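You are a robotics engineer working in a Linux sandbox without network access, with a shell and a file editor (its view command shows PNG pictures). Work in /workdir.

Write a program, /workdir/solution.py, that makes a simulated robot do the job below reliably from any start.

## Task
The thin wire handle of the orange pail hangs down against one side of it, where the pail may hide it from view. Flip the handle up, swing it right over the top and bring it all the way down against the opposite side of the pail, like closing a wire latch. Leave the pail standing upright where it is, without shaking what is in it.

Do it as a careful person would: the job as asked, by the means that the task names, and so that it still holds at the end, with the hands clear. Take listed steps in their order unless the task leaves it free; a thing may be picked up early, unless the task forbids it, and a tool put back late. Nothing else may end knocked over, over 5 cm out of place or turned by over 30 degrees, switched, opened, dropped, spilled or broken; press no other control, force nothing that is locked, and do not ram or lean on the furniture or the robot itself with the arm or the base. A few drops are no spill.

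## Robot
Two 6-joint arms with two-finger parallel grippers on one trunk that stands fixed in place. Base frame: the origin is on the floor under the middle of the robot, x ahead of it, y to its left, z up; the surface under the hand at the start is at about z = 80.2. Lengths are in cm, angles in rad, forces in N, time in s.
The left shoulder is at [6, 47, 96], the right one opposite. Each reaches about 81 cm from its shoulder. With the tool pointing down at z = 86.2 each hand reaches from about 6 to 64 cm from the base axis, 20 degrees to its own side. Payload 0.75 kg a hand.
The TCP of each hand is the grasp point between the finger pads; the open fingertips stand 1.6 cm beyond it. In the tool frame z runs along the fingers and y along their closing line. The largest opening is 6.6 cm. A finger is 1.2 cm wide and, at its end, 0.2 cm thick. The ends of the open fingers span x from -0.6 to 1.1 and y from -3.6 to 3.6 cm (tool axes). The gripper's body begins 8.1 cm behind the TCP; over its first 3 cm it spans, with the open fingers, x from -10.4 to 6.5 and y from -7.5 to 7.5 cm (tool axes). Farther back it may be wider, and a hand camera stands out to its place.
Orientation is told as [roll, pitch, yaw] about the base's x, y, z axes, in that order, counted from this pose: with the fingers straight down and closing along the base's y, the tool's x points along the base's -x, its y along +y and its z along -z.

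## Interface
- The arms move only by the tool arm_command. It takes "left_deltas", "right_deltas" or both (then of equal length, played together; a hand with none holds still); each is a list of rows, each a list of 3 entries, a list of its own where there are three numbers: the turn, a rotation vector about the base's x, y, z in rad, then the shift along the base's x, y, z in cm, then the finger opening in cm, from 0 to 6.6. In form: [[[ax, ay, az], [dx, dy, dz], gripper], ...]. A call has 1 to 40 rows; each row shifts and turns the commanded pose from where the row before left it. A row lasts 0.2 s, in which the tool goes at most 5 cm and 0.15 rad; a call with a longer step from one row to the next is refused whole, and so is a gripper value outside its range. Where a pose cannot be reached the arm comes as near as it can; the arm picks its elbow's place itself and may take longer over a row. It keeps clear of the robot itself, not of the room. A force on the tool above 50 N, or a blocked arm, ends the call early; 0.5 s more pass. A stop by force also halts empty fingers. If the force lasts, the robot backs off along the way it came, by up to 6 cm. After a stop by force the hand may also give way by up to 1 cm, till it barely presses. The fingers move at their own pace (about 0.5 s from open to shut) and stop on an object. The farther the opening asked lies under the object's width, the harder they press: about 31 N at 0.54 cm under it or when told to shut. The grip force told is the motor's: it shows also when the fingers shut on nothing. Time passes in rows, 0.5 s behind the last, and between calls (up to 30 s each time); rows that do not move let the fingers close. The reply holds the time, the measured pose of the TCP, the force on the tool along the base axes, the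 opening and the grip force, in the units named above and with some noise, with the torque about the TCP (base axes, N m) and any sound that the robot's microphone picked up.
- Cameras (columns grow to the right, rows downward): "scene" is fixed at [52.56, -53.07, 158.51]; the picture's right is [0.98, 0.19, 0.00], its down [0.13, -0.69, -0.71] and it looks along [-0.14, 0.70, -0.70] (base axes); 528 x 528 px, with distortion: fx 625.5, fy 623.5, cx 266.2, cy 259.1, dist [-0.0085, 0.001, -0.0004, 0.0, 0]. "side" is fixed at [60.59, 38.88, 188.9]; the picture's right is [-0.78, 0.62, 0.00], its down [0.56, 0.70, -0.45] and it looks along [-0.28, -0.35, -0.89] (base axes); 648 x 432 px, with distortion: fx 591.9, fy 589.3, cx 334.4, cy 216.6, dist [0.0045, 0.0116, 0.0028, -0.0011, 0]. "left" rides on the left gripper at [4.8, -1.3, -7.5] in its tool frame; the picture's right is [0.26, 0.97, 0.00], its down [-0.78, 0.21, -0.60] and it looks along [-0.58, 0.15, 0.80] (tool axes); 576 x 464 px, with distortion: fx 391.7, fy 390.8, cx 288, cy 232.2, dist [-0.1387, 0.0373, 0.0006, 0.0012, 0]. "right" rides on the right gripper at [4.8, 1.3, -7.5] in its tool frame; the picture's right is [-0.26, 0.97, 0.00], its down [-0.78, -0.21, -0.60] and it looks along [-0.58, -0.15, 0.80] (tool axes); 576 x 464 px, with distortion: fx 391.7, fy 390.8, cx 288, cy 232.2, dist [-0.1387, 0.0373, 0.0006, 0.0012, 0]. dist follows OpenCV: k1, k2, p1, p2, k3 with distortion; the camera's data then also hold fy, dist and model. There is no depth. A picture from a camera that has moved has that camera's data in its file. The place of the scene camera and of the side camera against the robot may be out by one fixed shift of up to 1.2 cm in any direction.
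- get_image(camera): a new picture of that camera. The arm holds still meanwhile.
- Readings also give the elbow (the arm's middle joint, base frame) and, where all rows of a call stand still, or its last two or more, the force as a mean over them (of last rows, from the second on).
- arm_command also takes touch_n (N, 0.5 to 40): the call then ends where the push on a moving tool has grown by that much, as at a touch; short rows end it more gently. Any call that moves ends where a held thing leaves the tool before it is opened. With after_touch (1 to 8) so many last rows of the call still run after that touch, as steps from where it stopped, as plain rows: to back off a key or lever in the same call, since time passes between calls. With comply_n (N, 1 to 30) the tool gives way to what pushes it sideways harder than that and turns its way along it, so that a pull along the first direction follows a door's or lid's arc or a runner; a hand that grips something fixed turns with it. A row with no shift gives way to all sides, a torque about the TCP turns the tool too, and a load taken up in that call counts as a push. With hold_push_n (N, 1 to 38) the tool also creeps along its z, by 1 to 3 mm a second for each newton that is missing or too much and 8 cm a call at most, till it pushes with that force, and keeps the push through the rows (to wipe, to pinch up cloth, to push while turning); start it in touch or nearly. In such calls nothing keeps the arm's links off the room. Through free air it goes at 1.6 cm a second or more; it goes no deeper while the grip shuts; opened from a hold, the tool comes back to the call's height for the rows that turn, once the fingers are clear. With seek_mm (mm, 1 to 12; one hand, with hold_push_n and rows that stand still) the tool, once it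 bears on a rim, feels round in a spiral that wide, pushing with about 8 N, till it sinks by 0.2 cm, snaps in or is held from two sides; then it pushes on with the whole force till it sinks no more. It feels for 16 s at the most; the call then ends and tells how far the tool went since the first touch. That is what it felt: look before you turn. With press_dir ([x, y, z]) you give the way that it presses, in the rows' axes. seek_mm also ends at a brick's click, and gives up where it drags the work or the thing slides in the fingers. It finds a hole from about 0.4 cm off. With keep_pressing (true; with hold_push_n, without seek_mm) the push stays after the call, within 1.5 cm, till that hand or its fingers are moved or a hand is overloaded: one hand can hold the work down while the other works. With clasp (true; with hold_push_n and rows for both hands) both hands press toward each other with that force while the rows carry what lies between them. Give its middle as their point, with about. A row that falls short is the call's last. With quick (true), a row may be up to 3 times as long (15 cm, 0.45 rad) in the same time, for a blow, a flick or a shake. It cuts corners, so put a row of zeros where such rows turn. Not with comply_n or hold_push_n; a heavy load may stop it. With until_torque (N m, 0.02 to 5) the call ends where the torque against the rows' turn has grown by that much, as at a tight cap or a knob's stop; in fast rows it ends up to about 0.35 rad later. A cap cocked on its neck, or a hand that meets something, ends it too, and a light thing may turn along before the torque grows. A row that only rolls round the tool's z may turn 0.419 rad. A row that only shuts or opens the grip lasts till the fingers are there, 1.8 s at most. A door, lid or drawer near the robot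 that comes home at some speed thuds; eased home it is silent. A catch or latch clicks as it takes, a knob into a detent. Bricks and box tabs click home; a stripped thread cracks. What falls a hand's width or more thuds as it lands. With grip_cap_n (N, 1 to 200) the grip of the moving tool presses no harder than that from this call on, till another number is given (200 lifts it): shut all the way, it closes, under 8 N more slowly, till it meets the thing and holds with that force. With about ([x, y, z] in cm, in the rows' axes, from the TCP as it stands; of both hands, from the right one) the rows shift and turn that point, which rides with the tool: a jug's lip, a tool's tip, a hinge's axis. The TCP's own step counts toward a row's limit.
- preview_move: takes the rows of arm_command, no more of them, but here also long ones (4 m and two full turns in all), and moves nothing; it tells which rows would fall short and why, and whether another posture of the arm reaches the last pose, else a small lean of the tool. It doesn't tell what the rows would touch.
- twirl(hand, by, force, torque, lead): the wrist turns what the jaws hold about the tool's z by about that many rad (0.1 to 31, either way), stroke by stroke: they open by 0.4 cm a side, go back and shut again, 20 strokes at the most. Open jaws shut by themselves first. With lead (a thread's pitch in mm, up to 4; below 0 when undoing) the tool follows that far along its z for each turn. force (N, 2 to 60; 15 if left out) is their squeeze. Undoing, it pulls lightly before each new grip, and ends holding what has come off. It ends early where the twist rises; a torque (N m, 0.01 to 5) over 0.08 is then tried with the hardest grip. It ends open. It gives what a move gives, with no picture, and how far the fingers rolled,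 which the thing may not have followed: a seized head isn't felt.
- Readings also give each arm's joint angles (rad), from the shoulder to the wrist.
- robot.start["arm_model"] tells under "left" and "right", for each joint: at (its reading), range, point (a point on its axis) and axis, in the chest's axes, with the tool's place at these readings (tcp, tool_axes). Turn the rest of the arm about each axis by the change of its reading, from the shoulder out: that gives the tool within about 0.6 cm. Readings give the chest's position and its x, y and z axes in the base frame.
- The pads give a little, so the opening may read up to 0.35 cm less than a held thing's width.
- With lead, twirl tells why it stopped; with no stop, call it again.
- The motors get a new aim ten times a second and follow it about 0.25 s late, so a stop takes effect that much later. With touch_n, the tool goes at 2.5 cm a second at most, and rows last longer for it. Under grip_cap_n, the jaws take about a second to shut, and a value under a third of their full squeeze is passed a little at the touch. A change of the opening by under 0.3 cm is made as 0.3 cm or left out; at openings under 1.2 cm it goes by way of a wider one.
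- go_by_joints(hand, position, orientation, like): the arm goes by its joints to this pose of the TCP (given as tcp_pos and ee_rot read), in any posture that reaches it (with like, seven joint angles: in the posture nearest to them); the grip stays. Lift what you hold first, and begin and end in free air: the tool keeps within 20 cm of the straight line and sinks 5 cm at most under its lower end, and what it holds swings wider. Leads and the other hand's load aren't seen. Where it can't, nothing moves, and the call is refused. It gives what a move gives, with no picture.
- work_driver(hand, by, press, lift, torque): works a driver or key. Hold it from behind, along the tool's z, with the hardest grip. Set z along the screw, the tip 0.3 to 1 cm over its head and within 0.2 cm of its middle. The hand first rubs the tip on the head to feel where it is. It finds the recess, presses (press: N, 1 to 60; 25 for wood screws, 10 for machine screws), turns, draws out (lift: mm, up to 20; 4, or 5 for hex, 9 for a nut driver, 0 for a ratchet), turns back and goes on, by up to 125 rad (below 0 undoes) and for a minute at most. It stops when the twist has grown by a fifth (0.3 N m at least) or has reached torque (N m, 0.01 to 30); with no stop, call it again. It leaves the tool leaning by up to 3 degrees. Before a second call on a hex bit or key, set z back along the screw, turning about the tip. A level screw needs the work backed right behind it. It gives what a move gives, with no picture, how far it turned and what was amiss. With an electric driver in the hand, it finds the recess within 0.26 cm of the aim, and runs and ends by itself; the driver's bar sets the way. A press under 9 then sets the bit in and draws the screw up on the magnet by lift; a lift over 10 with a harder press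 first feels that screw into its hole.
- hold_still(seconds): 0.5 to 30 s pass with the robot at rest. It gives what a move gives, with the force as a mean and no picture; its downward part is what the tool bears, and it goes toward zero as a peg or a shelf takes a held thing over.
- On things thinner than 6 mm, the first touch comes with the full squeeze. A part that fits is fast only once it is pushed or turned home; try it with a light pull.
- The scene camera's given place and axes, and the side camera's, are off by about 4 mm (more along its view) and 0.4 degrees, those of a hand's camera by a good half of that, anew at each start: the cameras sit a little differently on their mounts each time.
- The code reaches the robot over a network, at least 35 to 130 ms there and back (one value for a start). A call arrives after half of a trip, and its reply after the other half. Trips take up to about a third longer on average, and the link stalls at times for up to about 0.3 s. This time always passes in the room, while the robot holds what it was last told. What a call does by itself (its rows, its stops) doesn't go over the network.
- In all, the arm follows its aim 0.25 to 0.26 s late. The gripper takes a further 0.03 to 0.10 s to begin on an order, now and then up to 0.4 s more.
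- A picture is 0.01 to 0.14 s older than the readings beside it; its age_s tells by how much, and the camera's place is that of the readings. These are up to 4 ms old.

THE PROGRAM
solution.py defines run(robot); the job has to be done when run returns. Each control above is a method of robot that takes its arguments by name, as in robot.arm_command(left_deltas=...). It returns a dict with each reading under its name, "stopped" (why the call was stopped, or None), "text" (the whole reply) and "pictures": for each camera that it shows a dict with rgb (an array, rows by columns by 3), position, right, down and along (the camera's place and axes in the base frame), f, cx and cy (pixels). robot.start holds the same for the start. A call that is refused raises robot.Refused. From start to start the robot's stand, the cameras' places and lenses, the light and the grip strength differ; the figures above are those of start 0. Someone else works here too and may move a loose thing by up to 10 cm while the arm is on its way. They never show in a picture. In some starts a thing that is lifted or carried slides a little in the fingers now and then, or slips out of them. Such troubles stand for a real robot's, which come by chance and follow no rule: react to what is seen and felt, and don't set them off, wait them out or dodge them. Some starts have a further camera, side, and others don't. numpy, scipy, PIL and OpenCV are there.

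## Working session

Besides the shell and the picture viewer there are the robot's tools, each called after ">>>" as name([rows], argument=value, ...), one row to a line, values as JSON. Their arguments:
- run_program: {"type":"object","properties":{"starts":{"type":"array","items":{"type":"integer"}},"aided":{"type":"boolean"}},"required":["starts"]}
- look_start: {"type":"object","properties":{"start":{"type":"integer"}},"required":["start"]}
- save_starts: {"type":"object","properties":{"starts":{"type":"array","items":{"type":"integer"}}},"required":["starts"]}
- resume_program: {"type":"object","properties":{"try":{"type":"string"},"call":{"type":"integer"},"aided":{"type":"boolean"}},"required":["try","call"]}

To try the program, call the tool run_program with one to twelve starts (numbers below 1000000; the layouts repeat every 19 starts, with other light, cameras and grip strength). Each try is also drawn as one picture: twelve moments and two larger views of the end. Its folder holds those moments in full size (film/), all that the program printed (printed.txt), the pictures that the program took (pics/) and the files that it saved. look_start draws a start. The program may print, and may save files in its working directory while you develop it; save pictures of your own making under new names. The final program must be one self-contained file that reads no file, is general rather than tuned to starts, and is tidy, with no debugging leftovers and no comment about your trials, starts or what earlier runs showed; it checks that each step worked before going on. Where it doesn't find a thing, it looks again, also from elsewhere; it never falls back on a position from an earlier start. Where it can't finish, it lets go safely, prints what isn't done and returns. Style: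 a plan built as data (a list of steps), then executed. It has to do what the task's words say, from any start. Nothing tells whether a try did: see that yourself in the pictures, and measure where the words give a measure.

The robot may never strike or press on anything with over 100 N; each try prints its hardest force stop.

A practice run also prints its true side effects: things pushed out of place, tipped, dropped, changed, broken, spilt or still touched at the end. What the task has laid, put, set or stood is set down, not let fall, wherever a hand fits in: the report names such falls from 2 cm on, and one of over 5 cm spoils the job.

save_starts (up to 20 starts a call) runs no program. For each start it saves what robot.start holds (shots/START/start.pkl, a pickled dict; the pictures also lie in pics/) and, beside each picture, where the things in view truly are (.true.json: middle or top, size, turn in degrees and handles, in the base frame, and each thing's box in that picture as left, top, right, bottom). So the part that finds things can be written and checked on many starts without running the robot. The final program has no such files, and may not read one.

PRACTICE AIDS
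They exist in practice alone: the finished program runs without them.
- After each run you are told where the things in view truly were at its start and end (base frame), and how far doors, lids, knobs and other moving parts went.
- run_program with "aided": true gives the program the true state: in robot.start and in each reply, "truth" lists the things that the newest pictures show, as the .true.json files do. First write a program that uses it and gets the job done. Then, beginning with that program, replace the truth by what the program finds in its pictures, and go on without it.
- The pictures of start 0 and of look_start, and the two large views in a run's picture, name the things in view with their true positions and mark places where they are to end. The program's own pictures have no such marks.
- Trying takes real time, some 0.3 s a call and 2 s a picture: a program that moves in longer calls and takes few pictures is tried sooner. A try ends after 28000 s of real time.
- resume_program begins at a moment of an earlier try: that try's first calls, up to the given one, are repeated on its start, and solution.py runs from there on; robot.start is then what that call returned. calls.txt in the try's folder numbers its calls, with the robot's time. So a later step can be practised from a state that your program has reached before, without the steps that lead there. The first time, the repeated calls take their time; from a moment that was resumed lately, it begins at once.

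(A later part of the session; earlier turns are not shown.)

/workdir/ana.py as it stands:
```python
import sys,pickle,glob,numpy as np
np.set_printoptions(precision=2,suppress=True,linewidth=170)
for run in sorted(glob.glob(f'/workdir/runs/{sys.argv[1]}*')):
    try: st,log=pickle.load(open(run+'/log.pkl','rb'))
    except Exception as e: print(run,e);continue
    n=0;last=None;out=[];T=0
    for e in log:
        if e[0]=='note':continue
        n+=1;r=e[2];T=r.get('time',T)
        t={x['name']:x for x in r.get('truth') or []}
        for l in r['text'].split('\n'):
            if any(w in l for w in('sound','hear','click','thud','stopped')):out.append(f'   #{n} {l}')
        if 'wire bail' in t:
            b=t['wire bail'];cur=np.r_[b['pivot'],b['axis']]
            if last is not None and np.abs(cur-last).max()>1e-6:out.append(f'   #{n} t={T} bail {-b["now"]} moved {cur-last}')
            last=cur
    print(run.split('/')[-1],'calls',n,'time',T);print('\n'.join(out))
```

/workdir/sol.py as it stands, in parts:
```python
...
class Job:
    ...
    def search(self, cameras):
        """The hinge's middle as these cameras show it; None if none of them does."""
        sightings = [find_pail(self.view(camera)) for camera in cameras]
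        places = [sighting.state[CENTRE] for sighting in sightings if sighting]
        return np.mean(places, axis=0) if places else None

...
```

>>> run_program(starts=[6,9,8,11,10], aided=true)

```text
start 6: the program ran to its end; ended at 123 s after 80 calls; force stops 0; side effects: none; picture: runs/014_start6/film.png
truly, at the start (base frame, cm): wire bail middle [63.5, 11.0, 90.0], turned to -139.0 degrees (shut 139.0, open 0.0); paint pail middle [58.2, 11.3, 89.2], turned -94.0 degrees
truly, at the end (base frame, cm): wire bail middle [52.9, 11.6, 90.0], turned to 139.0 degrees (shut 139.0, open 0.0); paint pail middle [58.2, 11.3, 89.2], turned -94.0 degrees
truly, parts that move: wire bail turns from 139 (shut) to 0 (open) degrees: -139 at the start, -139 to 139 on the way, 139 at the end
twist [ -3.3  -82.05  -1.45   0.44  -0.59] | true [58.2 11.3 96.2] -4.0 -81.5
== bring the bail down {'angles': [105, 124]}
   look#65 t=96 body 64 wire 23 share 0.67 centre [58.51 11.56 96.7 ] d [ 0.05 -0.01 -0.03] yaw,bail,twist [  -4.08 -106.1    -1.4     0.58   -0.62] | true [58.2 11.3 96.2] -4.0 -105.6
   look#68 t=100 body 65 wire 30 share 0.75 centre [58.49 11.6  96.68] d [-0.02  0.04 -0.02] yaw,bail,twist [  -3.99 -125.81   -1.23    0.64   -0.66] | true [58.2 11.3 96.2] -4.0 -125.5
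== lay the bail against the wall {'angles': [141]}
   look#71 t=102 body 45 wire 23 share 0.64 centre [58.49 11.61 96.67] d [-0.    0.01 -0.01] yaw,bail,twist [  -4.1  -138.93   -1.13    0.62   -0.69] | true [58.2 11.3 96.2] -4.0 -139.0
== draw the fingers out {}
   look#74 t=107 body 102 wire 23 share 0.80 centre [58.47 11.55 96.71] d [-0.02 -0.06  0.04] yaw,bail,twist [  -4.08 -139.04   -1.22    0.47   -0.81] | true [58.2 11.3 96.2] -4.0 -139.0
The bail lies against the opposite side of the pail.
............................................................................................................................................................................................................................................................................................................................................................................................................................................................................................................................................................................................................................................................................................................................................................................................................................................................................................................................................................................................................................................................................................................................................................................................................................................................................................................................................................................................................................................................................................................................................................

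start 9: the program ran to its end; ended at 150 s after 91 calls; force stops 0; side effects: none; picture: runs/014_start9/film.png
truly, at the start (base frame, cm): wire bail middle [62.2, -13.3, 91.2], turned to -139.0 degrees (shut 139.0, open 0.0); vice jaw middle [30.5, 71.0, 87.8], slid to 0.0 (shut 0.0, open 8.0); vice screw bar middle [23.0, 71.5, 85.4], turned to 0.0 degrees (shut 0.0, open 200.0); paint pail middle [56.9, -13.0, 90.4], turned -94.0 degrees
truly, at the end (base frame, cm): wire bail middle [51.7, -12.7, 91.2], turned to 139.0 degrees (shut 139.0, open 0.0); vice jaw middle [30.5, 71.0, 87.8], slid to 0.0 (shut 0.0, open 8.0); vice screw bar middle [23.0, 71.5, 85.4], turned to 0.0 degrees (shut 0.0, open 200.0); paint pail middle [57.0, -12.9, 90.4], turned -92.0 degrees
truly, parts that move: wire bail turns from 139 (shut) to 0 (open) degrees: -139 at the start, -139 to 139 on the way, 139 at the end; vice jaw slides from 0 (shut) to 80 (open) mm: 0 at the start, 0 to 0 on the way, 0 at the end; vice screw bar turns from 0 (shut) to 200 (open) degrees: 0 at the start, 0 to 0 on the way, 0 at the end
  -1.67  -3.76] | true [ 57.  -12.9  97.3] -2.9 -78.2
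== bring the bail down {'angles': [105, 124]}
   look#76 t=122 body 84 wire 19 share 0.77 centre [ 59.08 -15.07  98.55] d [ 0.19  0.14 -0.22] yaw,bail,twist [  -4.06 -103.89    3.22   -1.9    -3.62] | true [ 57.  -12.9  97.3] -2.3 -104.0
   look#79 t=126 body 93 wire 29 share 0.88 centre [ 59.04 -14.77  98.62] d [-0.04  0.3   0.07] yaw,bail,twist [  -4.31 -126.67    3.23   -1.93   -3.74] | true [ 57.  -12.9  97.3] -2.3 -126.5
== lay the bail against the wall {'angles': [141]}
   look#82 t=128 body 75 wire 26 share 0.82 centre [ 58.95 -14.65  98.65] d [-0.09  0.12  0.03] yaw,bail,twist [  -3.99 -139.04    3.37   -2.02   -3.79] | true [ 57.  -12.9  97.3] -2.3 -139.0
== draw the fingers out {}
   look#85 t=132 body 95 wire 23 share 0.75 centre [ 58.94 -14.51  98.77] d [-0.01  0.14  0.12] yaw,bail,twist [  -3.58 -139.04    3.6    -2.64   -3.9 ] | true [ 57.  -12.9  97.3] -2.3 -139.0
The bail lies against the opposite side of the pail.
...............................................................................................................................................................................................................................................................................................................................................................................................................................................................................................................................................................................................................................................................................................................................................................................................................................................................................................................................................................................................................................................................................................................................................................................................................................................................................................................................................................................................................................................................................................................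.............................................

start 8: the program ran to its end; ended at 113 s after 76 calls; force stops 0; side effects: none; picture: runs/014_start8/film.png
truly, at the start (base frame, cm): wire bail middle [56.1, -0.8, 90.5], turned to -139.0 degrees (shut 139.0, open 0.0); old toothbrush middle [50.1, 59.1, 81.0], turned -4.0 degrees
truly, at the end (base frame, cm): wire bail middle [45.5, -1.0, 90.5], turned to 139.0 degrees (shut 139.0, open 0.0); old toothbrush middle [50.1, 59.1, 81.0], turned -4.0 degrees
truly, parts that move: wire bail turns from 139 (shut) to 0 (open) degrees: -139 at the start, -139 to 139 on the way, 139 at the end
] yaw,bail,twist [  0.51 -81.87   0.19   2.27  -0.58] | true [50.8 -0.9 96.6] 0.6 -81.5
== bring the bail down {'angles': [105, 124]}
   look#61 t=86 body 81 wire 20 share 0.76 centre [51.03 -0.99 96.7 ] d [ 0.03 -0.02  0.03] yaw,bail,twist [   1.2  -105.66   -0.18    2.35   -0.52] | true [50.8 -0.9 96.6] 0.6 -105.4
   look#64 t=89 body 75 wire 30 share 0.82 centre [51.02 -1.03 96.71] d [-0.01 -0.05  0.01] yaw,bail,twist [   0.72 -126.25   -0.33    2.25   -0.52] | true [50.8 -0.9 96.6] 0.6 -126.1
== lay the bail against the wall {'angles': [141]}
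   look#67 t=91 body 76 wire 23 share 0.85 centre [51.02 -1.02 96.7 ] d [ 0.    0.01 -0.01] yaw,bail,twist [   0.67 -139.     -0.3     2.15   -0.54] | true [50.8 -0.9 96.6] 0.6 -139.0
== draw the fingers out {}
   look#70 t=96 body 104 wire 24 share 0.78 centre [51.03 -0.95 96.78] d [0.01 0.07 0.08] yaw,bail,twist [   0.88 -138.92   -0.21    2.07   -0.71] | true [50.8 -0.9 96.6] 0.6 -139.0
The bail lies against the opposite side of the pail.
............................................................................................................................................................................................................................................................................................................................................................................................................................................................................................................................................................................................................................................................................................................................................................................................................................................................................................................................................................................................................................................................................................................................................................................................................................................................................................................................................................................................................................................................................................................................................................

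start 11: the program ran to its end; ended at 120 s after 79 calls; force stops 0; side effects: none; picture: runs/014_start11/film.png
truly, at the start (base frame, cm): wire bail middle [63.4, -17.5, 91.2], turned to -139.0 degrees (shut 139.0, open 0.0); vice jaw middle [35.5, 68.2, 87.9], slid to 0.0 (shut 0.0, open 8.0); vice screw bar middle [28.1, 69.0, 85.5], turned to 0.0 degrees (shut 0.0, open 200.0)
truly, at the end (base frame, cm): wire bail middle [52.8, -16.3, 91.2], turned to 139.0 degrees (shut 139.0, open 0.0)
truly, parts that move: wire bail turns from 139 (shut) to 0 (open) degrees: -139 at the start, -139 to 139 on the way, 139 at the end; vice jaw slides from 0 (shut) to 80 (open) mm: 0 at the start, 0 to 0 on the way, 0 at the end; vice screw bar turns from 0 (shut) to 200 (open) degrees: 0 at the start, 0 to 0 on the way, 0 at the end
 0.83   2.35  -0.94] | true [ 58.1 -16.9  97.4] -6.3 -79.2
== bring the bail down {'angles': [105, 124]}
   look#64 t=93 body 81 wire 24 share 0.73 centre [ 58.5  -17.35  97.5 ] d [ 0.05  0.08 -0.11] yaw,bail,twist [  -6.78 -105.85    0.51    2.41   -0.76] | true [ 58.1 -16.9  97.4] -6.3 -105.5
   look#67 t=96 body 81 wire 27 share 0.89 centre [ 58.49 -17.32  97.47] d [-0.01  0.03 -0.03] yaw,bail,twist [  -6.8  -125.49    0.38    2.32   -0.76] | true [ 58.1 -16.9  97.4] -6.3 -125.3
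== lay the bail against the wall {'angles': [141]}
   look#70 t=99 body 73 wire 26 share 0.83 centre [ 58.5  -17.29  97.51] d [0.01 0.03 0.04] yaw,bail,twist [  -6.77 -139.05    0.36    2.23   -0.82] | true [ 58.1 -16.9  97.4] -6.3 -139.0
== draw the fingers out {}
   look#73 t=103 body 104 wire 24 share 0.78 centre [ 58.54 -17.19  97.5 ] d [ 0.04  0.11 -0.01] yaw,bail,twist [  -6.21 -138.89    0.37    2.05   -1.2 ] | true [ 58.1 -16.9  97.4] -6.3 -139.0
The bail lies against the opposite side of the pail.
............................................................................................................................................................................................................................................................................................................................................................................................................................................................................................................................................................................................................................................................................................................................................................................................................................................................................................................................................................................................................................................................................................................................................................................................................................................................................................................................................................................................................................................................................................................................................................

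start 10: the program ran to its end; ended at 163 s after 102 calls; force stops 0; side effects: none; picture: runs/014_start10/film.png
truly, at the start (base frame, cm): wire bail middle [59.6, 8.4, 90.2], turned to -139.0 degrees (shut 139.0, open 0.0); paint pail middle [54.3, 8.1, 89.3], turned -86.0 degrees
truly, at the end (base frame, cm): wire bail middle [49.0, 7.7, 90.2], turned to 139.0 degrees (shut 139.0, open 0.0); paint pail middle [54.3, 8.0, 89.3], turned -87.0 degrees
truly, parts that move: wire bail turns from 139 (shut) to 0 (open) degrees: -139 at the start, -139 to 139 on the way, 139 at the end
ail,twist [  3.1  -81.46  -0.62   2.5   -2.11] | true [54.3  8.  96.3] 3.4 -80.8
== bring the bail down {'angles': [105, 124]}
   look#87 t=136 body 68 wire 21 share 0.62 centre [53.98  7.58 96.69] d [-0.02  0.09  0.06] yaw,bail,twist [   1.71 -106.14   -0.75    2.67   -2.13] | true [54.3  8.  96.3] 3.4 -105.9
   look#90 t=139 body 67 wire 31 share 0.74 centre [54.    7.69 96.69] d [ 0.02  0.11 -0.01] yaw,bail,twist [   2.34 -125.53   -0.58    2.83   -2.13] | true [54.3  8.  96.3] 3.4 -125.3
== lay the bail against the wall {'angles': [141]}
   look#93 t=142 body 59 wire 21 share 0.66 centre [54.03  7.7  96.59] d [ 0.02  0.01 -0.1 ] yaw,bail,twist [   2.36 -138.96   -0.5     2.86   -2.11] | true [54.3  8.  96.3] 3.4 -139.0
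== draw the fingers out {}
   look#96 t=146 body 105 wire 21 share 0.81 centre [54.01  7.65 96.59] d [-0.02 -0.05 -0.  ] yaw,bail,twist [   2.59 -139.04   -0.49    2.9    -2.25] | true [54.3  8.  96.3] 3.4 -139.0
The bail lies against the opposite side of the pail.
............................................................................................................................................................................................................................................................................................................................................................................................................................................................................................................................................................................................................................................................................................................................................................................................................................................................................................................................................................................................................................................................................................................................................................................................................................................................................................................................................................................................................................................................................................................................................................
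```

```bash
cd /workdir && python3 ana.py 014; for s in 6 11; do echo "---- $s"; head -12 runs/014_start$s/printed.txt | cut -c1-190; done; for s in 9 8 10; do echo "---- $s"; awk '/INJECT/{p=1} p{print} /Could not/{if(p)exit}' runs/014_start$s/printed.txt | grep -v '^\.\.\.' | cut -c1-190|head -12; done
```

```text
014_start10 calls 102 time 162.6
   #52 t=90.6 bail 133.1 moved [ 0.    0.    0.   -0.01  0.    0.  ]
   #53 t=92.0 bail 123.4 moved [ 0.  -0.1  0.   0.   0.   0. ]
014_start11 calls 79 time 120.0

014_start6 calls 80 time 123.4
   #37 t=58.4 bail 88.4 moved [ 0.    0.    0.   -0.01  0.    0.  ]
   #43 t=66.0 bail 61.7 moved [0.   0.   0.   0.01 0.   0.  ]
   #44 t=67.6 bail 51.2 moved [ 0.    0.    0.   -0.01  0.    0.  ]
014_start8 calls 76 time 112.9

014_start9 calls 91 time 149.5
   #41 t=77.0 bail 133.6 moved [0.   0.1  0.   0.01 0.   0.  ]
   #42 t=78.4 bail 124.6 moved [0.1  0.   0.   0.01 0.   0.  ]
   #44 t=79.8 bail 115.7 moved [0.   0.   0.   0.01 0.   0.  ]
   #47 t=82.7 bail 100.2 moved [0.1 0.  0.  0.  0.  0. ]
   #52 t=89.1 bail 68.8 moved [-0.1  0.   0.   0.   0.   0. ]
   #53 t=90.7 bail 61.2 moved [ 0.    0.    0.   -0.01  0.    0.  ]
   #73 t=119.3 bail -86.9 moved [0.   0.   0.   0.01 0.   0.  ]
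---- 6
== find the pail {}
   search [] None [array([ 29.69,  19.46, 120.23]), array([ 30.04, -47.  , 115.83])]
   search ['left', 'right'] None [array([ 38.14,  47.15, 121.22]), array([ 37.55, -46.82, 121.26])]
   search ['left', 'right'] [57.97 11.06 95.98] [array([ 34.02,  31.7 , 120.8 ]), array([ 34.09, -31.88, 121.59])]
   state [57.97 11.06 95.98] [0. 0. 0. 0. 0.] None
== bring a hand beside the pail {}
      reach [0.98]
   state [57.97 11.06 95.98] [0. 0. 0. 0. 0.] ('left', np.float64(5.0))
== see that the pail is still there {}
   search [] None [array([ 55.36,  36.82, 107.71]), array([ 34.09, -31.88, 121.59])]
== find the bail {}
      reach [0.48]
---- 11
== find the pail {}
   search [] None [array([ 30.03,  47.03, 115.77]), array([ 26.95, -22.98, 121.55])]
   search ['left', 'right'] None [array([ 37.35,  47.15, 121.27]), array([ 38.22, -47.18, 120.88])]
   search ['left', 'right'] [ 58.59 -17.59  97.32] [array([ 34.07,  31.66, 121.2 ]), array([ 33.92, -31.73, 121.17])]
   state [ 58.59 -17.59  97.32] [0. 0. 0. 0. 0.] None
== bring a hand beside the pail {}
      reach [0.96]
   state [ 58.59 -17.59  97.32] [0. 0. 0. 0. 0.] ('right', np.float64(5.0))
== see that the pail is still there {}
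   search [] None [array([ 34.07,  31.66, 121.2 ]), array([ 56.23, -43.11, 109.05])]
== find the bail {}
      reach [0.7]
---- 9
INJECT yaw
== find the pail {}
   search ['scene', 'side'] [ 56.36 -13.49  98.07] [array([ 30.01,  47.02, 115.78]), array([ 27.66, -22.07, 121.51])]
   state [ 56.36 -13.49  98.07] [-28.   0.   0.   0.   0.] None
== bring a hand beside the pail {}
      reach [0.5]
   state [ 56.36 -13.49  98.07] [-28.   0.   0.   0.   0.] ('right', np.float64(0.0))
== see that the pail is still there {}
   search ['scene', 'side'] [ 56.35 -13.49  98.05] [array([ 30.01,  47.02, 115.78]), array([ 43.05, -36.59, 108.89])]
== find the bail {}
      reach [0.49]
Could not find the bail: the hinge lies another way than the hand was set for.
---- 8
INJECT moved_small
== move to the wire {'back': 14}
   look#15 t=30 body 35 wire 17 share 0.30 centre [52.54  0.7  96.85] d [-0.57 -0.07 -0.02] yaw,bail,twist [ -9.49 139.06   0.64   2.12  -1.05] | true [50.8 -0.9 96.6] 0.6 139.0
== come nearer {'back': 8}
   look#17 t=31 body 36 wire 27 share 0.33 centre [51.93  0.9  96.99] d [-0.61  0.2   0.14] yaw,bail,twist [ -4.38 139.13   0.74   2.45  -0.96] | true [50.8 -0.9 96.6] 0.6 139.0
== rehearse the lift, to learn the arm's lags {'back': 5, 'ahead': 35}
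   look#19 t=34 body 33 wire 11 share 0.32 centre [51.25  0.38 96.66] d [-0.67 -0.52 -0.33] yaw,bail,twist [ -4.48 139.2    0.99   1.74  -1.18] | true [50.8 -0.9 96.6] 0.6 139.0
== stop before the wire {'back': 4}
   look#21 t=36 body 60 wire 23 share 0.67 centre [51.02 -0.95 96.73] d [-0.23 -1.34  0.07] yaw,bail,twist [  0.34 139.13   0.93   1.72  -0.75] | true [50.8 -0.9 96.6] 0.6 139.0
== take the wire between the fingers {}
   look#23 t=38 body 32 wire 28 share 0.52 centre [51.03 -0.96 96.75] d [ 0.   -0.01  0.02] yaw,bail,twist [  0.33 138.94   0.95   1.81  -0.73] | true [50.8 -0.9 96.6] 0.6 139.0
   look#25 t=40 body 27 wire 22 share 0.48 centre [51.05 -0.98 96.74] d [ 0.02 -0.02 -0.01] yaw,bail,twist [  0.39 139.2    0.92   1.86  -0.68] | true [50.8 -0.9 96.6] 0.6 139.0
---- 10
INJECT moved_late
== rehearse the lift, to learn the arm's lags {'back': 5, 'ahead': 35}
   look#19 t=34 body 37 wire 10 share 0.36 centre [52.82  4.81 96.39] d [ 0.21 -0.01 -0.3 ] yaw,bail,twist [  2.84 138.97  -0.7    2.08  -2.23] | true [54.3  8.1 96.3] 4.0 139.0
== stop before the wire {'back': 4}
   look#21 t=36 body 21 wire 18 share 0.23 centre [53.48  5.37 97.1 ] d [0.66 0.56 0.71] yaw,bail,twist [  1.33 138.86  -1.06   2.03  -3.11] | true [54.3  8.1 96.3] 4.0 139.0
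Could not stop before the wire: the pail is not where it was.
```

View /workdir/runs/014_start11/film.png

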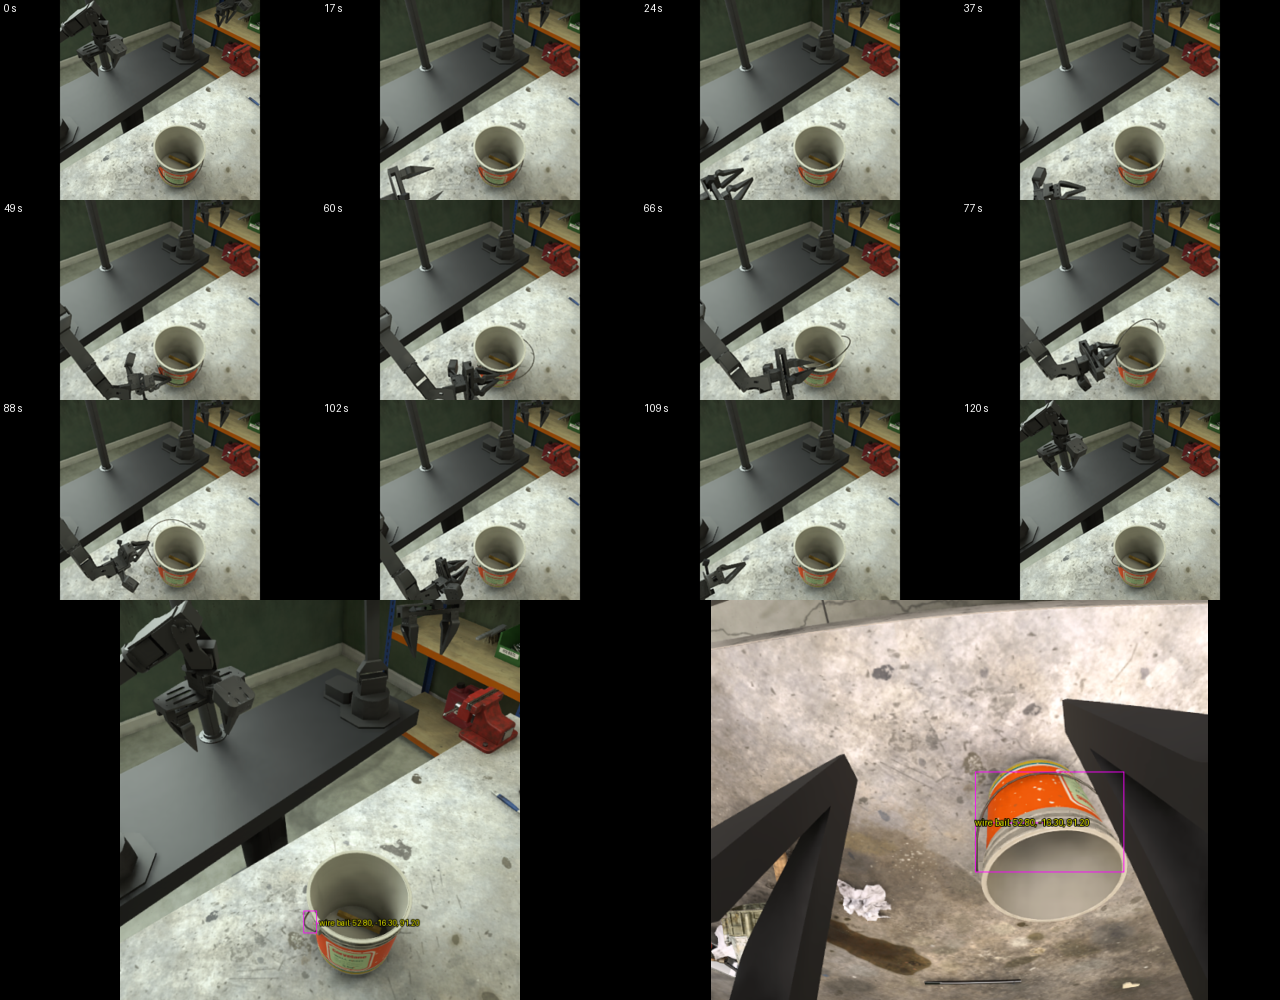

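```bash
cd /workdir && cat > stats.py <<'E'
import sys,glob,re,collections,numpy as np
D=collections.defaultdict(list)
for pat in sys.argv[1:]:
  for f in sorted(glob.glob(f'runs/{pat}*/printed.txt')):
    step=None;k=0
    for l in open(f):
        if l.startswith('=='):step=l[3:].split('{')[0].strip();k=0
        m=re.search(r'look#\d+ t=\d+ body (\d+) wire (\d+) share ([\d.]+) centre \[.*?\] d \[(.*?)\]',l)
        if m:D[step,k].append((int(m[1]),int(m[2]),float(m[3]),np.linalg.norm([float(x) for x in m[4].split()])));k+=1
for key,v in D.items():
    v=np.array(v);print(f'{key[0][:32]:32} {key[1]} n={len(v):3} body {np.sort(v[:,0])[:3].astype(int)} wire {np.sort(v[:,1])[:4].astype(int)} share {np.sort(v[:,2])[:4]} med {np.median(v[:,2]):.2f} maxd {v[:,3].max():.2f}')
E
python3 stats.py 011 012 014_start6 014_start11 014_start9 013_start3 013_start4
```

```text
move to the wire                 0 n= 25 body [74 79 79] wire [16 16 16 17] share [0.7  0.71 0.71 0.73] med 0.76 maxd 0.93
come nearer                      0 n= 25 body [68 69 69] wire [21 21 22 22] share [0.64 0.67 0.68 0.69] med 0.74 maxd 0.36
rehearse the lift, to learn the  0 n= 25 body [55 55 56] wire [31 32 32 33] share [0.53 0.54 0.55 0.57] med 0.59 maxd 0.30
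stop before the wire             0 n= 25 body [60 61 62] wire [22 22 22 22] share [0.61 0.62 0.64 0.64] med 0.71 maxd 0.21
take the wire between the finger 0 n= 25 body [31 33 34] wire [22 22 23 23] share [0.43 0.49 0.49 0.51] med 0.57 maxd 0.15
take the wire between the finger 1 n= 25 body [19 26 27] wire [24 25 25 25] share [0.33 0.45 0.47 0.47] med 0.54 maxd 0.10
flip the bail up                 0 n= 25 body [19 23 24] wire [10 16 18 20] share [0.32 0.37 0.38 0.44] med 0.58 maxd 0.18
raise the bail past the rim      0 n= 12 body [0 4 4] wire [2 3 3 3] share [0.   0.26 0.36 0.36] med 0.65 maxd 0.33
raise the bail toward the top    0 n=  2 body [41 46] wire [11 28] share [0.79 0.92] med 0.85 maxd 0.22
swing the bail over the top      0 n= 15 body [ 0  2 16] wire [2 3 4 5] share [0.   0.09 0.68 0.68] med 0.75 maxd 0.62
lower the bail to the rim        0 n=  2 body [47 51] wire [15 17] share [0.59 0.6 ] med 0.59 maxd 0.27
lower the bail along the wall    0 n=  2 body [89 90] wire [21 27] share [0.82 0.82] med 0.82 maxd 0.17
lay the bail against the wall    0 n= 15 body [45 53 55] wire [ 6 22 22 23] share [0.61 0.62 0.64 0.66] med 0.73 maxd 0.18
draw the fingers out             0 n= 14 body [90 94 95] wire [21 21 22 22] share [0.73 0.74 0.74 0.75] med 0.78 maxd 0.18
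raise the bail past the rim      1 n= 11 body [24 25 26] wire [4 4 4 4] share [0.49 0.51 0.51 0.57] med 0.58 maxd 0.26
raise the bail past the rim      2 n= 11 body [29 31 31] wire [5 5 5 5] share [0.66 0.69 0.72 0.74] med 0.77 maxd 0.28
flip the bail up                 1 n= 13 body [ 4 14 25] wire [6 7 9 9] share [0.1  0.26 0.54 0.6 ] med 0.69 maxd 0.19
swing the bail over the top      1 n= 13 body [28 28 28] wire [ 6  9 12 14] share [0.61 0.62 0.62 0.67] med 0.88 maxd 0.39
swing the bail over the top      2 n= 13 body [58 62 63] wire [ 3 16 16 17] share [0.74 0.76 0.78 0.83] med 0.88 maxd 0.37
swing the bail over the top      3 n= 13 body [23 36 43] wire [12 12 12 13] share [0.31 0.49 0.55 0.55] med 0.60 maxd 0.35
bring the bail down              0 n= 13 body [60 64 66] wire [13 19 19 19] share [0.57 0.6  0.61 0.61] med 0.64 maxd 0.32
bring the bail down              1 n= 13 body [58 64 65] wire [ 8 23 25 27] share [0.64 0.67 0.69 0.69] med 0.73 maxd 0.31
```

```bash
cd /workdir && for f in runs/01[1-4]*/printed.txt; do grep -A5 'swing the bail over' $f | grep look | head -3 | awk -v f=$f '{print f, $0}' | cut -c1-150; done | awk '{for(i=1;i<=NF;i++)if($i=="body"&&$(i+1)<23){print;n=2;next} if(n>0){print;n--}}'
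```

```text
runs/012_start5003/printed.txt    look#37 t=56 body 16 wire 13 share 0.76 centre [58.36 11.45 96.6 ] d [-0.15 -0.02 -0.05] yaw,bail,twist [-3.13 76.59
runs/012_start5003/printed.txt    look#43 t=64 body 43 wire 27 share 0.90 centre [58.29 11.44 96.58] d [-0.07 -0.01 -0.02] yaw,bail,twist [-3.37 35.93
runs/012_start5003/printed.txt    look#51 t=77 body 79 wire 27 share 0.94 centre [58.39 11.46 96.65] d [0.1  0.02 0.06] yaw,bail,twist [ -3.21 -34.97 
runs/012_start5008/printed.txt    look#37 t=56 body 0 wire 5 share 0.00 centre [ 58.46 -17.49  97.49] d [ 0.03 -0.03 -0.  ] yaw,bail,twist [-7.67 75.7
runs/012_start5008/printed.txt    look#43 t=65 body 32 wire 9 share 0.94 centre [ 58.45 -17.34  97.52] d [-0.02  0.15  0.03] yaw,bail,twist [-7.46 35.
runs/012_start5008/printed.txt    look#51 t=78 body 65 wire 22 share 0.84 centre [ 58.45 -17.34  97.49] d [ 0.   -0.   -0.03] yaw,bail,twist [ -7.34 -
runs/012_start5011/printed.txt    look#36 t=52 body 20 wire 2 share 0.69 centre [ 58.63 -15.71  96.58] d [-0.16  0.01  0.03] yaw,bail,twist [-6.11 74.
runs/012_start5011/printed.txt    look#42 t=61 body 28 wire 12 share 0.61 centre [ 58.88 -15.73  96.73] d [ 0.24 -0.03  0.15] yaw,bail,twist [-5.63 34
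runs/012_start5011/printed.txt    look#50 t=74 body 62 wire 16 share 0.78 centre [ 58.85 -15.61  96.65] d [-0.03  0.12 -0.08] yaw,bail,twist [ -6.34 -
runs/012_start5015/printed.txt    look#40 t=59 body 2 wire 7 share 0.09 centre [ 58.34 -16.29  97.1 ] d [-0.05  0.02  0.  ] yaw,bail,twist [-7.37 75.8
runs/012_start5015/printed.txt    look#46 t=67 body 32 wire 6 share 0.71 centre [ 58.45 -16.03  97.2 ] d [0.11 0.27 0.1 ] yaw,bail,twist [-7.59 35.22 
runs/012_start5015/printed.txt    look#54 t=80 body 63 wire 3 share 0.76 centre [ 58.21 -15.93  97.18] d [-0.24  0.1  -0.03] yaw,bail,twist [ -7.83 -3
runs/013_start0/printed.txt    look#76 t=122 body 20 wire 11 share 0.69 centre [56.78 -9.33 96.7 ] d [ 0.   -0.04  0.03] yaw,bail,twist [-5.11 74.89 -
runs/013_start0/printed.txt    look#83 t=132 body 46 wire 17 share 0.94 centre [56.86 -9.11 96.8 ] d [0.08 0.22 0.1 ] yaw,bail,twist [-5.04 36.8  -0.2
runs/013_start0/printed.txt    look#91 t=144 body 65 wire 22 share 0.80 centre [56.78 -9.09 96.65] d [-0.08  0.02 -0.15] yaw,bail,twist [ -5.5  -34.91
runs/013_start1/printed.txt    look#36 t=54 body 20 wire 3 share 0.71 centre [ 59.12 -18.24  96.69] d [-0.04  0.02  0.02] yaw,bail,twist [-7.05 74.88 
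runs/013_start1/printed.txt    look#42 t=62 body 40 wire 12 share 0.87 centre [ 59.1  -18.12  96.65] d [-0.02  0.12 -0.03] yaw,bail,twist [-6.83 36.53
runs/013_start1/printed.txt    look#50 t=74 body 78 wire 2 share 0.90 centre [ 59.13 -18.14  96.67] d [ 0.02 -0.02  0.01] yaw,bail,twist [ -6.47 -34.3
runs/013_start2/printed.txt    look#36 t=53 body 22 wire 4 share 0.69 centre [55.33  9.68 98.13] d [-0.16 -0.02  0.01] yaw,bail,twist [ 5.89 74.88 -1.
runs/013_start2/printed.txt    look#42 t=61 body 38 wire 1 share 0.73 centre [55.42  9.8  98.06] d [ 0.09  0.11 -0.07] yaw,bail,twist [ 6.2  33.71 -1.
runs/013_start2/printed.txt    look#50 t=74 body 79 wire 1 share 0.94 centre [55.31  9.68 98.11] d [-0.12 -0.12  0.05] yaw,bail,twist [  6.72 -35.49  
runs/013_start4/printed.txt    look#51 t=87 body 21 wire 11 share 0.68 centre [58.29 16.25 97.92] d [-0.2  -0.01  0.  ] yaw,bail,twist [ 8.24 75.81 -1
runs/013_start4/printed.txt    look#57 t=95 body 42 wire 27 share 0.88 centre [58.13 16.17 98.1 ] d [-0.16 -0.08  0.18] yaw,bail,twist [ 7.49 36.11 -2
runs/013_start4/printed.txt    look#65 t=108 body 71 wire 23 share 0.90 centre [58.43 16.01 97.95] d [ 0.3  -0.16 -0.15] yaw,bail,twist [  8.5  -35.19
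runs/014_start11/printed.txt    look#40 t=60 body 17 wire 3 share 0.68 centre [ 58.33 -17.41  97.57] d [-0.05  0.02  0.04] yaw,bail,twist [-6.53 74.06
runs/014_start11/printed.txt    look#46 t=68 body 28 wire 14 share 0.67 centre [ 58.48 -17.63  97.6 ] d [ 0.16 -0.22  0.03] yaw,bail,twist [-6.11 34.8
runs/014_start11/printed.txt    look#54 t=80 body 64 wire 18 share 0.84 centre [ 58.46 -17.48  97.65] d [-0.02  0.15  0.04] yaw,bail,twist [ -6.75 -33
runs/014_start6/printed.txt    look#41 t=63 body 18 wire 7 share 0.90 centre [58.46 11.6  96.68] d [-0.06  0.01  0.  ] yaw,bail,twist [-3.74 74.8  -0.
runs/014_start6/printed.txt    look#47 t=71 body 36 wire 29 share 0.95 centre [58.34 11.52 96.65] d [-0.12 -0.09 -0.03] yaw,bail,twist [-3.63 35.95 -0
runs/014_start6/printed.txt    look#55 t=83 body 70 wire 18 share 0.93 centre [58.37 11.49 96.68] d [ 0.03 -0.02  0.03] yaw,bail,twist [ -3.18 -35.03 
runs/014_start9/printed.txt    look#51 t=87 body 21 wire 5 share 0.70 centre [ 58.5  -15.25  98.79] d [-0.22 -0.05 -0.02] yaw,bail,twist [-4.77 76.14 
runs/014_start9/printed.txt    look#57 t=96 body 44 wire 21 share 0.96 centre [ 58.34 -15.04  99.  ] d [-0.16  0.21  0.21] yaw,bail,twist [-3.7  36.37
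runs/014_start9/printed.txt    look#65 t=108 body 64 wire 25 share 0.83 centre [ 58.63 -14.99  98.87] d [ 0.29  0.05 -0.13] yaw,bail,twist [ -4.94 -35
```

```bash
cd /workdir && grep -A4 'swing the bail over' runs/012_start777015/printed.txt runs/012_start777007/printed.txt runs/012_start5018/printed.txt runs/012_start777019/printed.txt runs/013_start3/printed.txt| grep look | cut -c1-220
```

```text
runs/012_start777015/printed.txt-   look#37 t=54 body 28 wire 15 share 0.80 centre [53.85  7.48 96.46] d [-0.12 -0.01 -0.09] yaw,bail,twist [ 3.13 76.54 -0.45  1.74 -1.12] | true [54.3  8.1 96.3] 4.0 75.5
runs/012_start777015/printed.txt-   look#43 t=62 body 29 wire 31 share 0.62 centre [53.98  7.85 96.46] d [0.13 0.37 0.01] yaw,bail,twist [ 2.27 33.48 -0.49  1.94 -1.32] | true [54.3  8.1 96.3] 4.0 33.5
runs/012_start777015/printed.txt-   look#51 t=74 body 76 wire 26 share 0.89 centre [53.9   7.58 96.42] d [-0.08 -0.27 -0.04] yaw,bail,twist [  2.89 -33.26  -0.53   2.53  -1.99] | true [54.3  8.1 96.3] 4.0 -33.6
runs/012_start777015/printed.txt-   look#57 t=82 body 52 wire 18 share 0.63 centre [53.97  7.52 96.61] d [ 0.07 -0.06  0.19] yaw,bail,twist [  3.01 -82.53  -0.85   2.48  -2.09] | true [54.3  8.1 96.3] 4.0 -82.0
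runs/012_start777007/printed.txt-   look#38 t=56 body 23 wire 17 share 0.77 centre [55.27  9.64 98.2 ] d [-0.2  -0.05  0.03] yaw,bail,twist [ 5.44 75.83 -1.25 -1.63 -0.98] | true [54.7  9.4 97.2] 4.6 74.7
runs/012_start777007/printed.txt-   look#44 t=63 body 42 wire 24 share 0.93 centre [55.11  9.73 98.18] d [-0.16  0.09 -0.02] yaw,bail,twist [ 5.04 33.96 -1.51 -1.57 -1.25] | true [54.7  9.4 97.2] 4.6 33.3
runs/012_start777007/printed.txt-   look#52 t=76 body 73 wire 21 share 0.90 centre [55.27  9.66 98.15] d [ 0.16 -0.07 -0.03] yaw,bail,twist [  5.28 -35.88  -2.15  -1.34  -1.2 ] | true [54.7  9.4 97.2] 4.6 -36.5
runs/012_start777007/printed.txt-   look#58 t=84 body 46 wire 15 share 0.57 centre [55.5   9.77 98.24] d [0.23 0.1  0.09] yaw,bail,twist [  5.13 -80.12  -2.39  -1.3   -0.97] | true [54.7  9.4 97.2] 4.6 -80.2
runs/012_start5018/printed.txt-   look#38 t=54 body 27 wire 12 share 0.82 centre [55.34  9.69 98.12] d [-0.15  0.04 -0.05] yaw,bail,twist [ 5.1  75.47 -1.85 -1.67 -1.26] | true [54.8  9.3 97.2] 4.0 74.2
runs/012_start5018/printed.txt-   look#44 t=62 body 38 wire 30 share 0.93 centre [55.23  9.6  98.02] d [-0.11 -0.09 -0.1 ] yaw,bail,twist [ 4.51 35.55 -1.84 -1.76 -1.86] | true [54.8  9.3 97.2] 4.0 34.8
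runs/012_start5018/printed.txt-   look#52 t=75 body 69 wire 17 share 0.88 centre [55.32  9.66 98.09] d [0.09 0.06 0.07] yaw,bail,twist [  4.7  -37.35  -2.12  -1.37  -1.49] | true [54.8  9.3 97.2] 4.0 -38.1
runs/012_start5018/printed.txt-   look#58 t=83 body 45 wire 12 share 0.60 centre [55.53  9.78 98.18] d [0.21 0.12 0.09] yaw,bail,twist [  4.45 -81.15  -2.6   -1.32  -1.15] | true [54.8  9.3 97.2] 4.0 -80.8
runs/012_start777019/printed.txt-   look#37 t=54 body 24 wire 4 share 0.75 centre [ 58.63 -15.64  96.64] d [-0.18  0.04  0.08] yaw,bail,twist [-5.75 74.3   2.1  -2.68 -1.73] | true [ 57.8 -14.3  95.6] -4.6 76.6
runs/012_start777019/printed.txt-   look#43 t=62 body 28 wire 15 share 0.62 centre [ 58.79 -15.8   96.74] d [ 0.17 -0.16  0.1 ] yaw,bail,twist [-5.21 34.48  2.28 -2.63 -1.19] | true [ 57.8 -14.3  95.6] -4.6 35.3
runs/012_start777019/printed.txt-   look#51 t=75 body 58 wire 16 share 0.74 centre [ 58.83 -15.61  96.64] d [ 0.04  0.19 -0.1 ] yaw,bail,twist [ -6.01 -33.74   2.11  -2.01  -1.  ] | true [ 57.8 -14.3  95.6] -4.6 -34.4
runs/013_start3/printed.txt-   look#45 t=70 body 30 wire 5 share 0.79 centre [52.62  7.03 95.48] d [-0.01 -0.02  0.04] yaw,bail,twist [-0.58 74.43  0.58  0.84  0.87] | true [53.   7.2 95.6] 0.0 76.2
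runs/013_start3/printed.txt-   look#51 t=78 body 33 wire 29 share 0.70 centre [52.82  7.3  95.52] d [0.2  0.27 0.04] yaw,bail,twist [-1.04 33.95  0.43  1.09  1.06] | true [53.   7.2 95.6] 0.0 34.3
runs/013_start3/printed.txt-   look#59 t=90 body 73 wire 24 share 0.91 centre [52.78  7.   95.44] d [-0.04 -0.3  -0.08] yaw,bail,twist [ -0.15 -32.3    0.47   1.58   0.18] | true [53.   7.2 95.6] 0.0 -32.6
runs/013_start3/printed.txt-   look#65 t=99 body 50 wire 12 share 0.62 centre [52.77  6.92 95.43] d [-0.01 -0.08 -0.02] yaw,bail,twist [ -0.13 -79.83   0.71   1.4   -0.06] | true [53.   7.2 95.6] 0.0 -79.6
```

```bash
cd /workdir && ls && cat mk.py && wc -l src/*.py && cat src/a_head.py src/b_model.py
```

```text
ana.py
ba.py
ba2.py
body1.py
body2.py
calib.py
con.py
dbg.py
dbg_inj.py
dbg_ov.py
design.py
fx.pkl
kin.py
lag.py
lag2.py
lag3.py
mk.py
opt.py
ov.py
ovl.py
path_eval.py
pics
rec.py
runs
sheet.py
shots
sol.py
solution.py
src
start0
stats.py
t1.py
t10.py
t11.py
t12.py
t13.py
t14.py
t15.py
t16.py
t17.py
t2.py
t3.py
t4.py
t5.py
t6.py
t7.py
t8.py
t9.py
util.py
viz
vs.pkl
vs2.pkl
import glob,sys
def text(): return ''.join(open(f).read() for f in sorted(glob.glob('/workdir/src/*.py')))
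if __name__=='__main__':
    t=text();open('/workdir/sol.py','w').write(t)
    if len(sys.argv)>1:
        open('/workdir/solution.py','w').write(t if sys.argv[1]=='final' else t+open('/workdir/'+sys.argv[1]).read())
   41 src/a_head.py
  102 src/b_model.py
  144 src/c_view.py
  115 src/d_pail.py
  110 src/e_arm.py
   45 src/f_fork.py
  242 src/g_job.py
  799 total
"""Swing the wire bail of the orange pail over the top to its opposite side.

One hand comes in along the hinge and takes a leg of the bail loosely between
its fingers, as in a fork.  It carries the wire round the hinge and lays it
against the far wall, so the pail itself is never held or pushed.

Lengths are in cm and angles in rad, unless a name or a comment says degrees.
"""
from collections import namedtuple

import cv2
import numpy as np
from scipy.ndimage import gaussian_filter1d, map_coordinates, maximum_filter1d
from scipy.spatial.transform import Rotation

X, Y, Z = np.eye(3)
DEG = np.pi / 180


class Trouble(Exception):
    """A step did not have the effect that it should have."""


# ---------------------------------------------------------------- geometry

def unit(v):
    return v / np.maximum(np.linalg.norm(v, axis=-1, keepdims=True), 1e-12)


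def rotation(vector):
    return Rotation.from_rotvec(vector).as_matrix()


def rotation_vector(matrix):
    return Rotation.from_matrix(matrix).as_rotvec()


def ring(radius, height, azimuth):
    return np.stack(np.broadcast_arrays(radius * np.cos(azimuth), radius * np.sin(azimuth), height), -1)


# ---------------------------------------------------------------- shapes
# The pail's frame has its origin in the middle of the hinge, y along the hinge
# and z up.  The bail's angle counts from upright toward +x.

BENCH_Z = 80.2                      # roughly; only where the search begins
HINGE_HEIGHT = 16.5
RIM_Z, RIM_INNER, RIM_OUTER = 2.52, 8.85, 9.55
WALL_RADIUS, WALL_TAPER = 8.98, 0.074
RIBS_Z, BAND_TOP_Z, BAND_FOOT_Z, STRIPE_Z = -0.9, -2.05, -13.6, -14.36
BAIL_HALF_WIDTH, BAIL_REACH, BAIL_FULLNESS = 10.19, 13.38, 0.727
BAIL_REST = 139 * DEG               # where the bail lies against the wall

# In the tool's frame: the edge that ends a finger, and how the finger grows behind it.
TIP_Z, TIP_MIDDLE_X, TIP_HALF_WIDTH = 1.6, 0.4, 0.5
FINGER_FLARE, FINGER_WEDGE = 0.21, 0.42
WIDE_OPEN = 6.6

ORANGE_EDGE, TEAL_STRIPE, RIM_EDGE, WIRE, FINGER_EDGE = range(5)

# Points on lines that show in a picture, each with its line's direction, the
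# direction in which it looks across the line, and the kind of line.
Outline = namedtuple("Outline", "points along across kinds")


def join_outlines(parts):
    """One Outline from parts (points, along, across, kind, shown)."""
    columns = [[np.broadcast_to(value, points.shape)[shown] for value in (points, along, across)]
               + [np.full(len(points), kind)[shown]] for points, along, across, kind, shown in parts]
    return Outline(*(np.concatenate(column) for column in zip(*columns)))


def wall_radius(z):
    return WALL_RADIUS + WALL_TAPER * z


def bail_radial(angle):
    return np.array([np.sin(angle), 0.0, np.cos(angle)])


def bail_points(angle, phase):
    """The wire, from the lug at +y (phase 0) to the lug at -y (phase pi)."""
    return (np.multiply.outer(BAIL_REACH * np.sin(phase) ** BAIL_FULLNESS, bail_radial(angle))
            + np.multiply.outer(BAIL_HALF_WIDTH * np.cos(phase), Y))


def in_sight(points, eye):
    """Which points the pail's own body does not hide from the eye."""
    rays = points + unit(eye - points) * np.arange(0.8, 25, 0.5)[:, None, None]
    z = rays[..., 2]
    body = np.where(z > RIBS_Z, RIM_OUTER, wall_radius(z) - 0.15)
    return ~((z < RIM_Z) & (np.hypot(rays[..., 0], rays[..., 1]) < body)).any(0)


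def body_outline(eye):
    """The lines on the pail's body that show from the eye, in the pail's frame."""
    azimuth = np.linspace(0, 2 * np.pi, 120, endpoint=False)
    tangent = ring(1, 0, azimuth + np.pi / 2)
    facing = np.arctan2(eye[1], eye[0])
    half = np.arccos(np.clip(wall_radius(eye[2]) / np.hypot(eye[0], eye[1]), -1, 1))
    front = np.cos(azimuth - facing) > np.cos(0.9 * half)
    parts = [(ring(RIM_INNER, RIM_Z, azimuth), tangent, ring(1, 0, azimuth), RIM_EDGE,
              np.full(len(azimuth), eye[2] > RIM_Z + 4))]
    for z, across, kind in ((BAND_TOP_Z, Z, ORANGE_EDGE), (BAND_FOOT_Z, -Z, ORANGE_EDGE),
                            (STRIPE_Z, -Z, TEAL_STRIPE)):
        points = ring(wall_radius(z), z, azimuth)
        parts.append((points, tangent, across, kind, front & in_sight(points, eye)))
    z = np.linspace(BAND_FOOT_Z + 0.4, BAND_TOP_Z - 0.4, 24)
    for flank in (facing - half, facing + half):
        points = ring(wall_radius(z), z, flank)
        parts.append((points, ring(WALL_TAPER, 1, flank), ring(1, 0, flank), ORANGE_EDGE, in_sight(points, eye)))
    return join_outlines(parts)


def wire_outline(eye, angle):
    """The stretch of the wire that shows from the eye, in the pail's frame."""
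    phase = np.pi / 2 + 1.5 * np.sin(np.linspace(-1.3, 1.3, 70))
    points = bail_points(angle, phase)
    along = bail_points(angle, phase + 1e-3) - points
    return join_outlines([(points, along, bail_radial(angle + np.pi / 2), WIRE, in_sight(points, eye))])


def finger_point(side, opening, back, edge, outer):
    """A point on one of a finger's four long edges, so far back from its tip, in the tool's frame."""
    return np.stack(np.broadcast_arrays(TIP_MIDDLE_X + edge * (TIP_HALF_WIDTH + FINGER_FLARE * back),
                                        side * (opening / 2 + outer * (0.1 + FINGER_WEDGE * back)),
                                        TIP_Z - back), -1)


def finger_outline(opening):
    """The silhouette of both fingertips as the hand's camera sees it, in the tool's frame."""
    back = np.linspace(0.2, 1.6, 12)
    every = np.ones(len(back), bool)
    parts = []
    for side in (-1, 1):
        for edge, outer, across in ((1, 1, X), (-1, 0, -side * Y)):
            points = finger_point(side, opening, back, edge, outer)
            parts.append((points, points[1] - points[0], across, FINGER_EDGE, every))
        tip = finger_point(side, opening, 0.0, np.linspace(-0.7, 0.7, len(back)), 0)
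        parts.append((tip, X, -side * Y, FINGER_EDGE, every))
    return join_outlines(parts)
```

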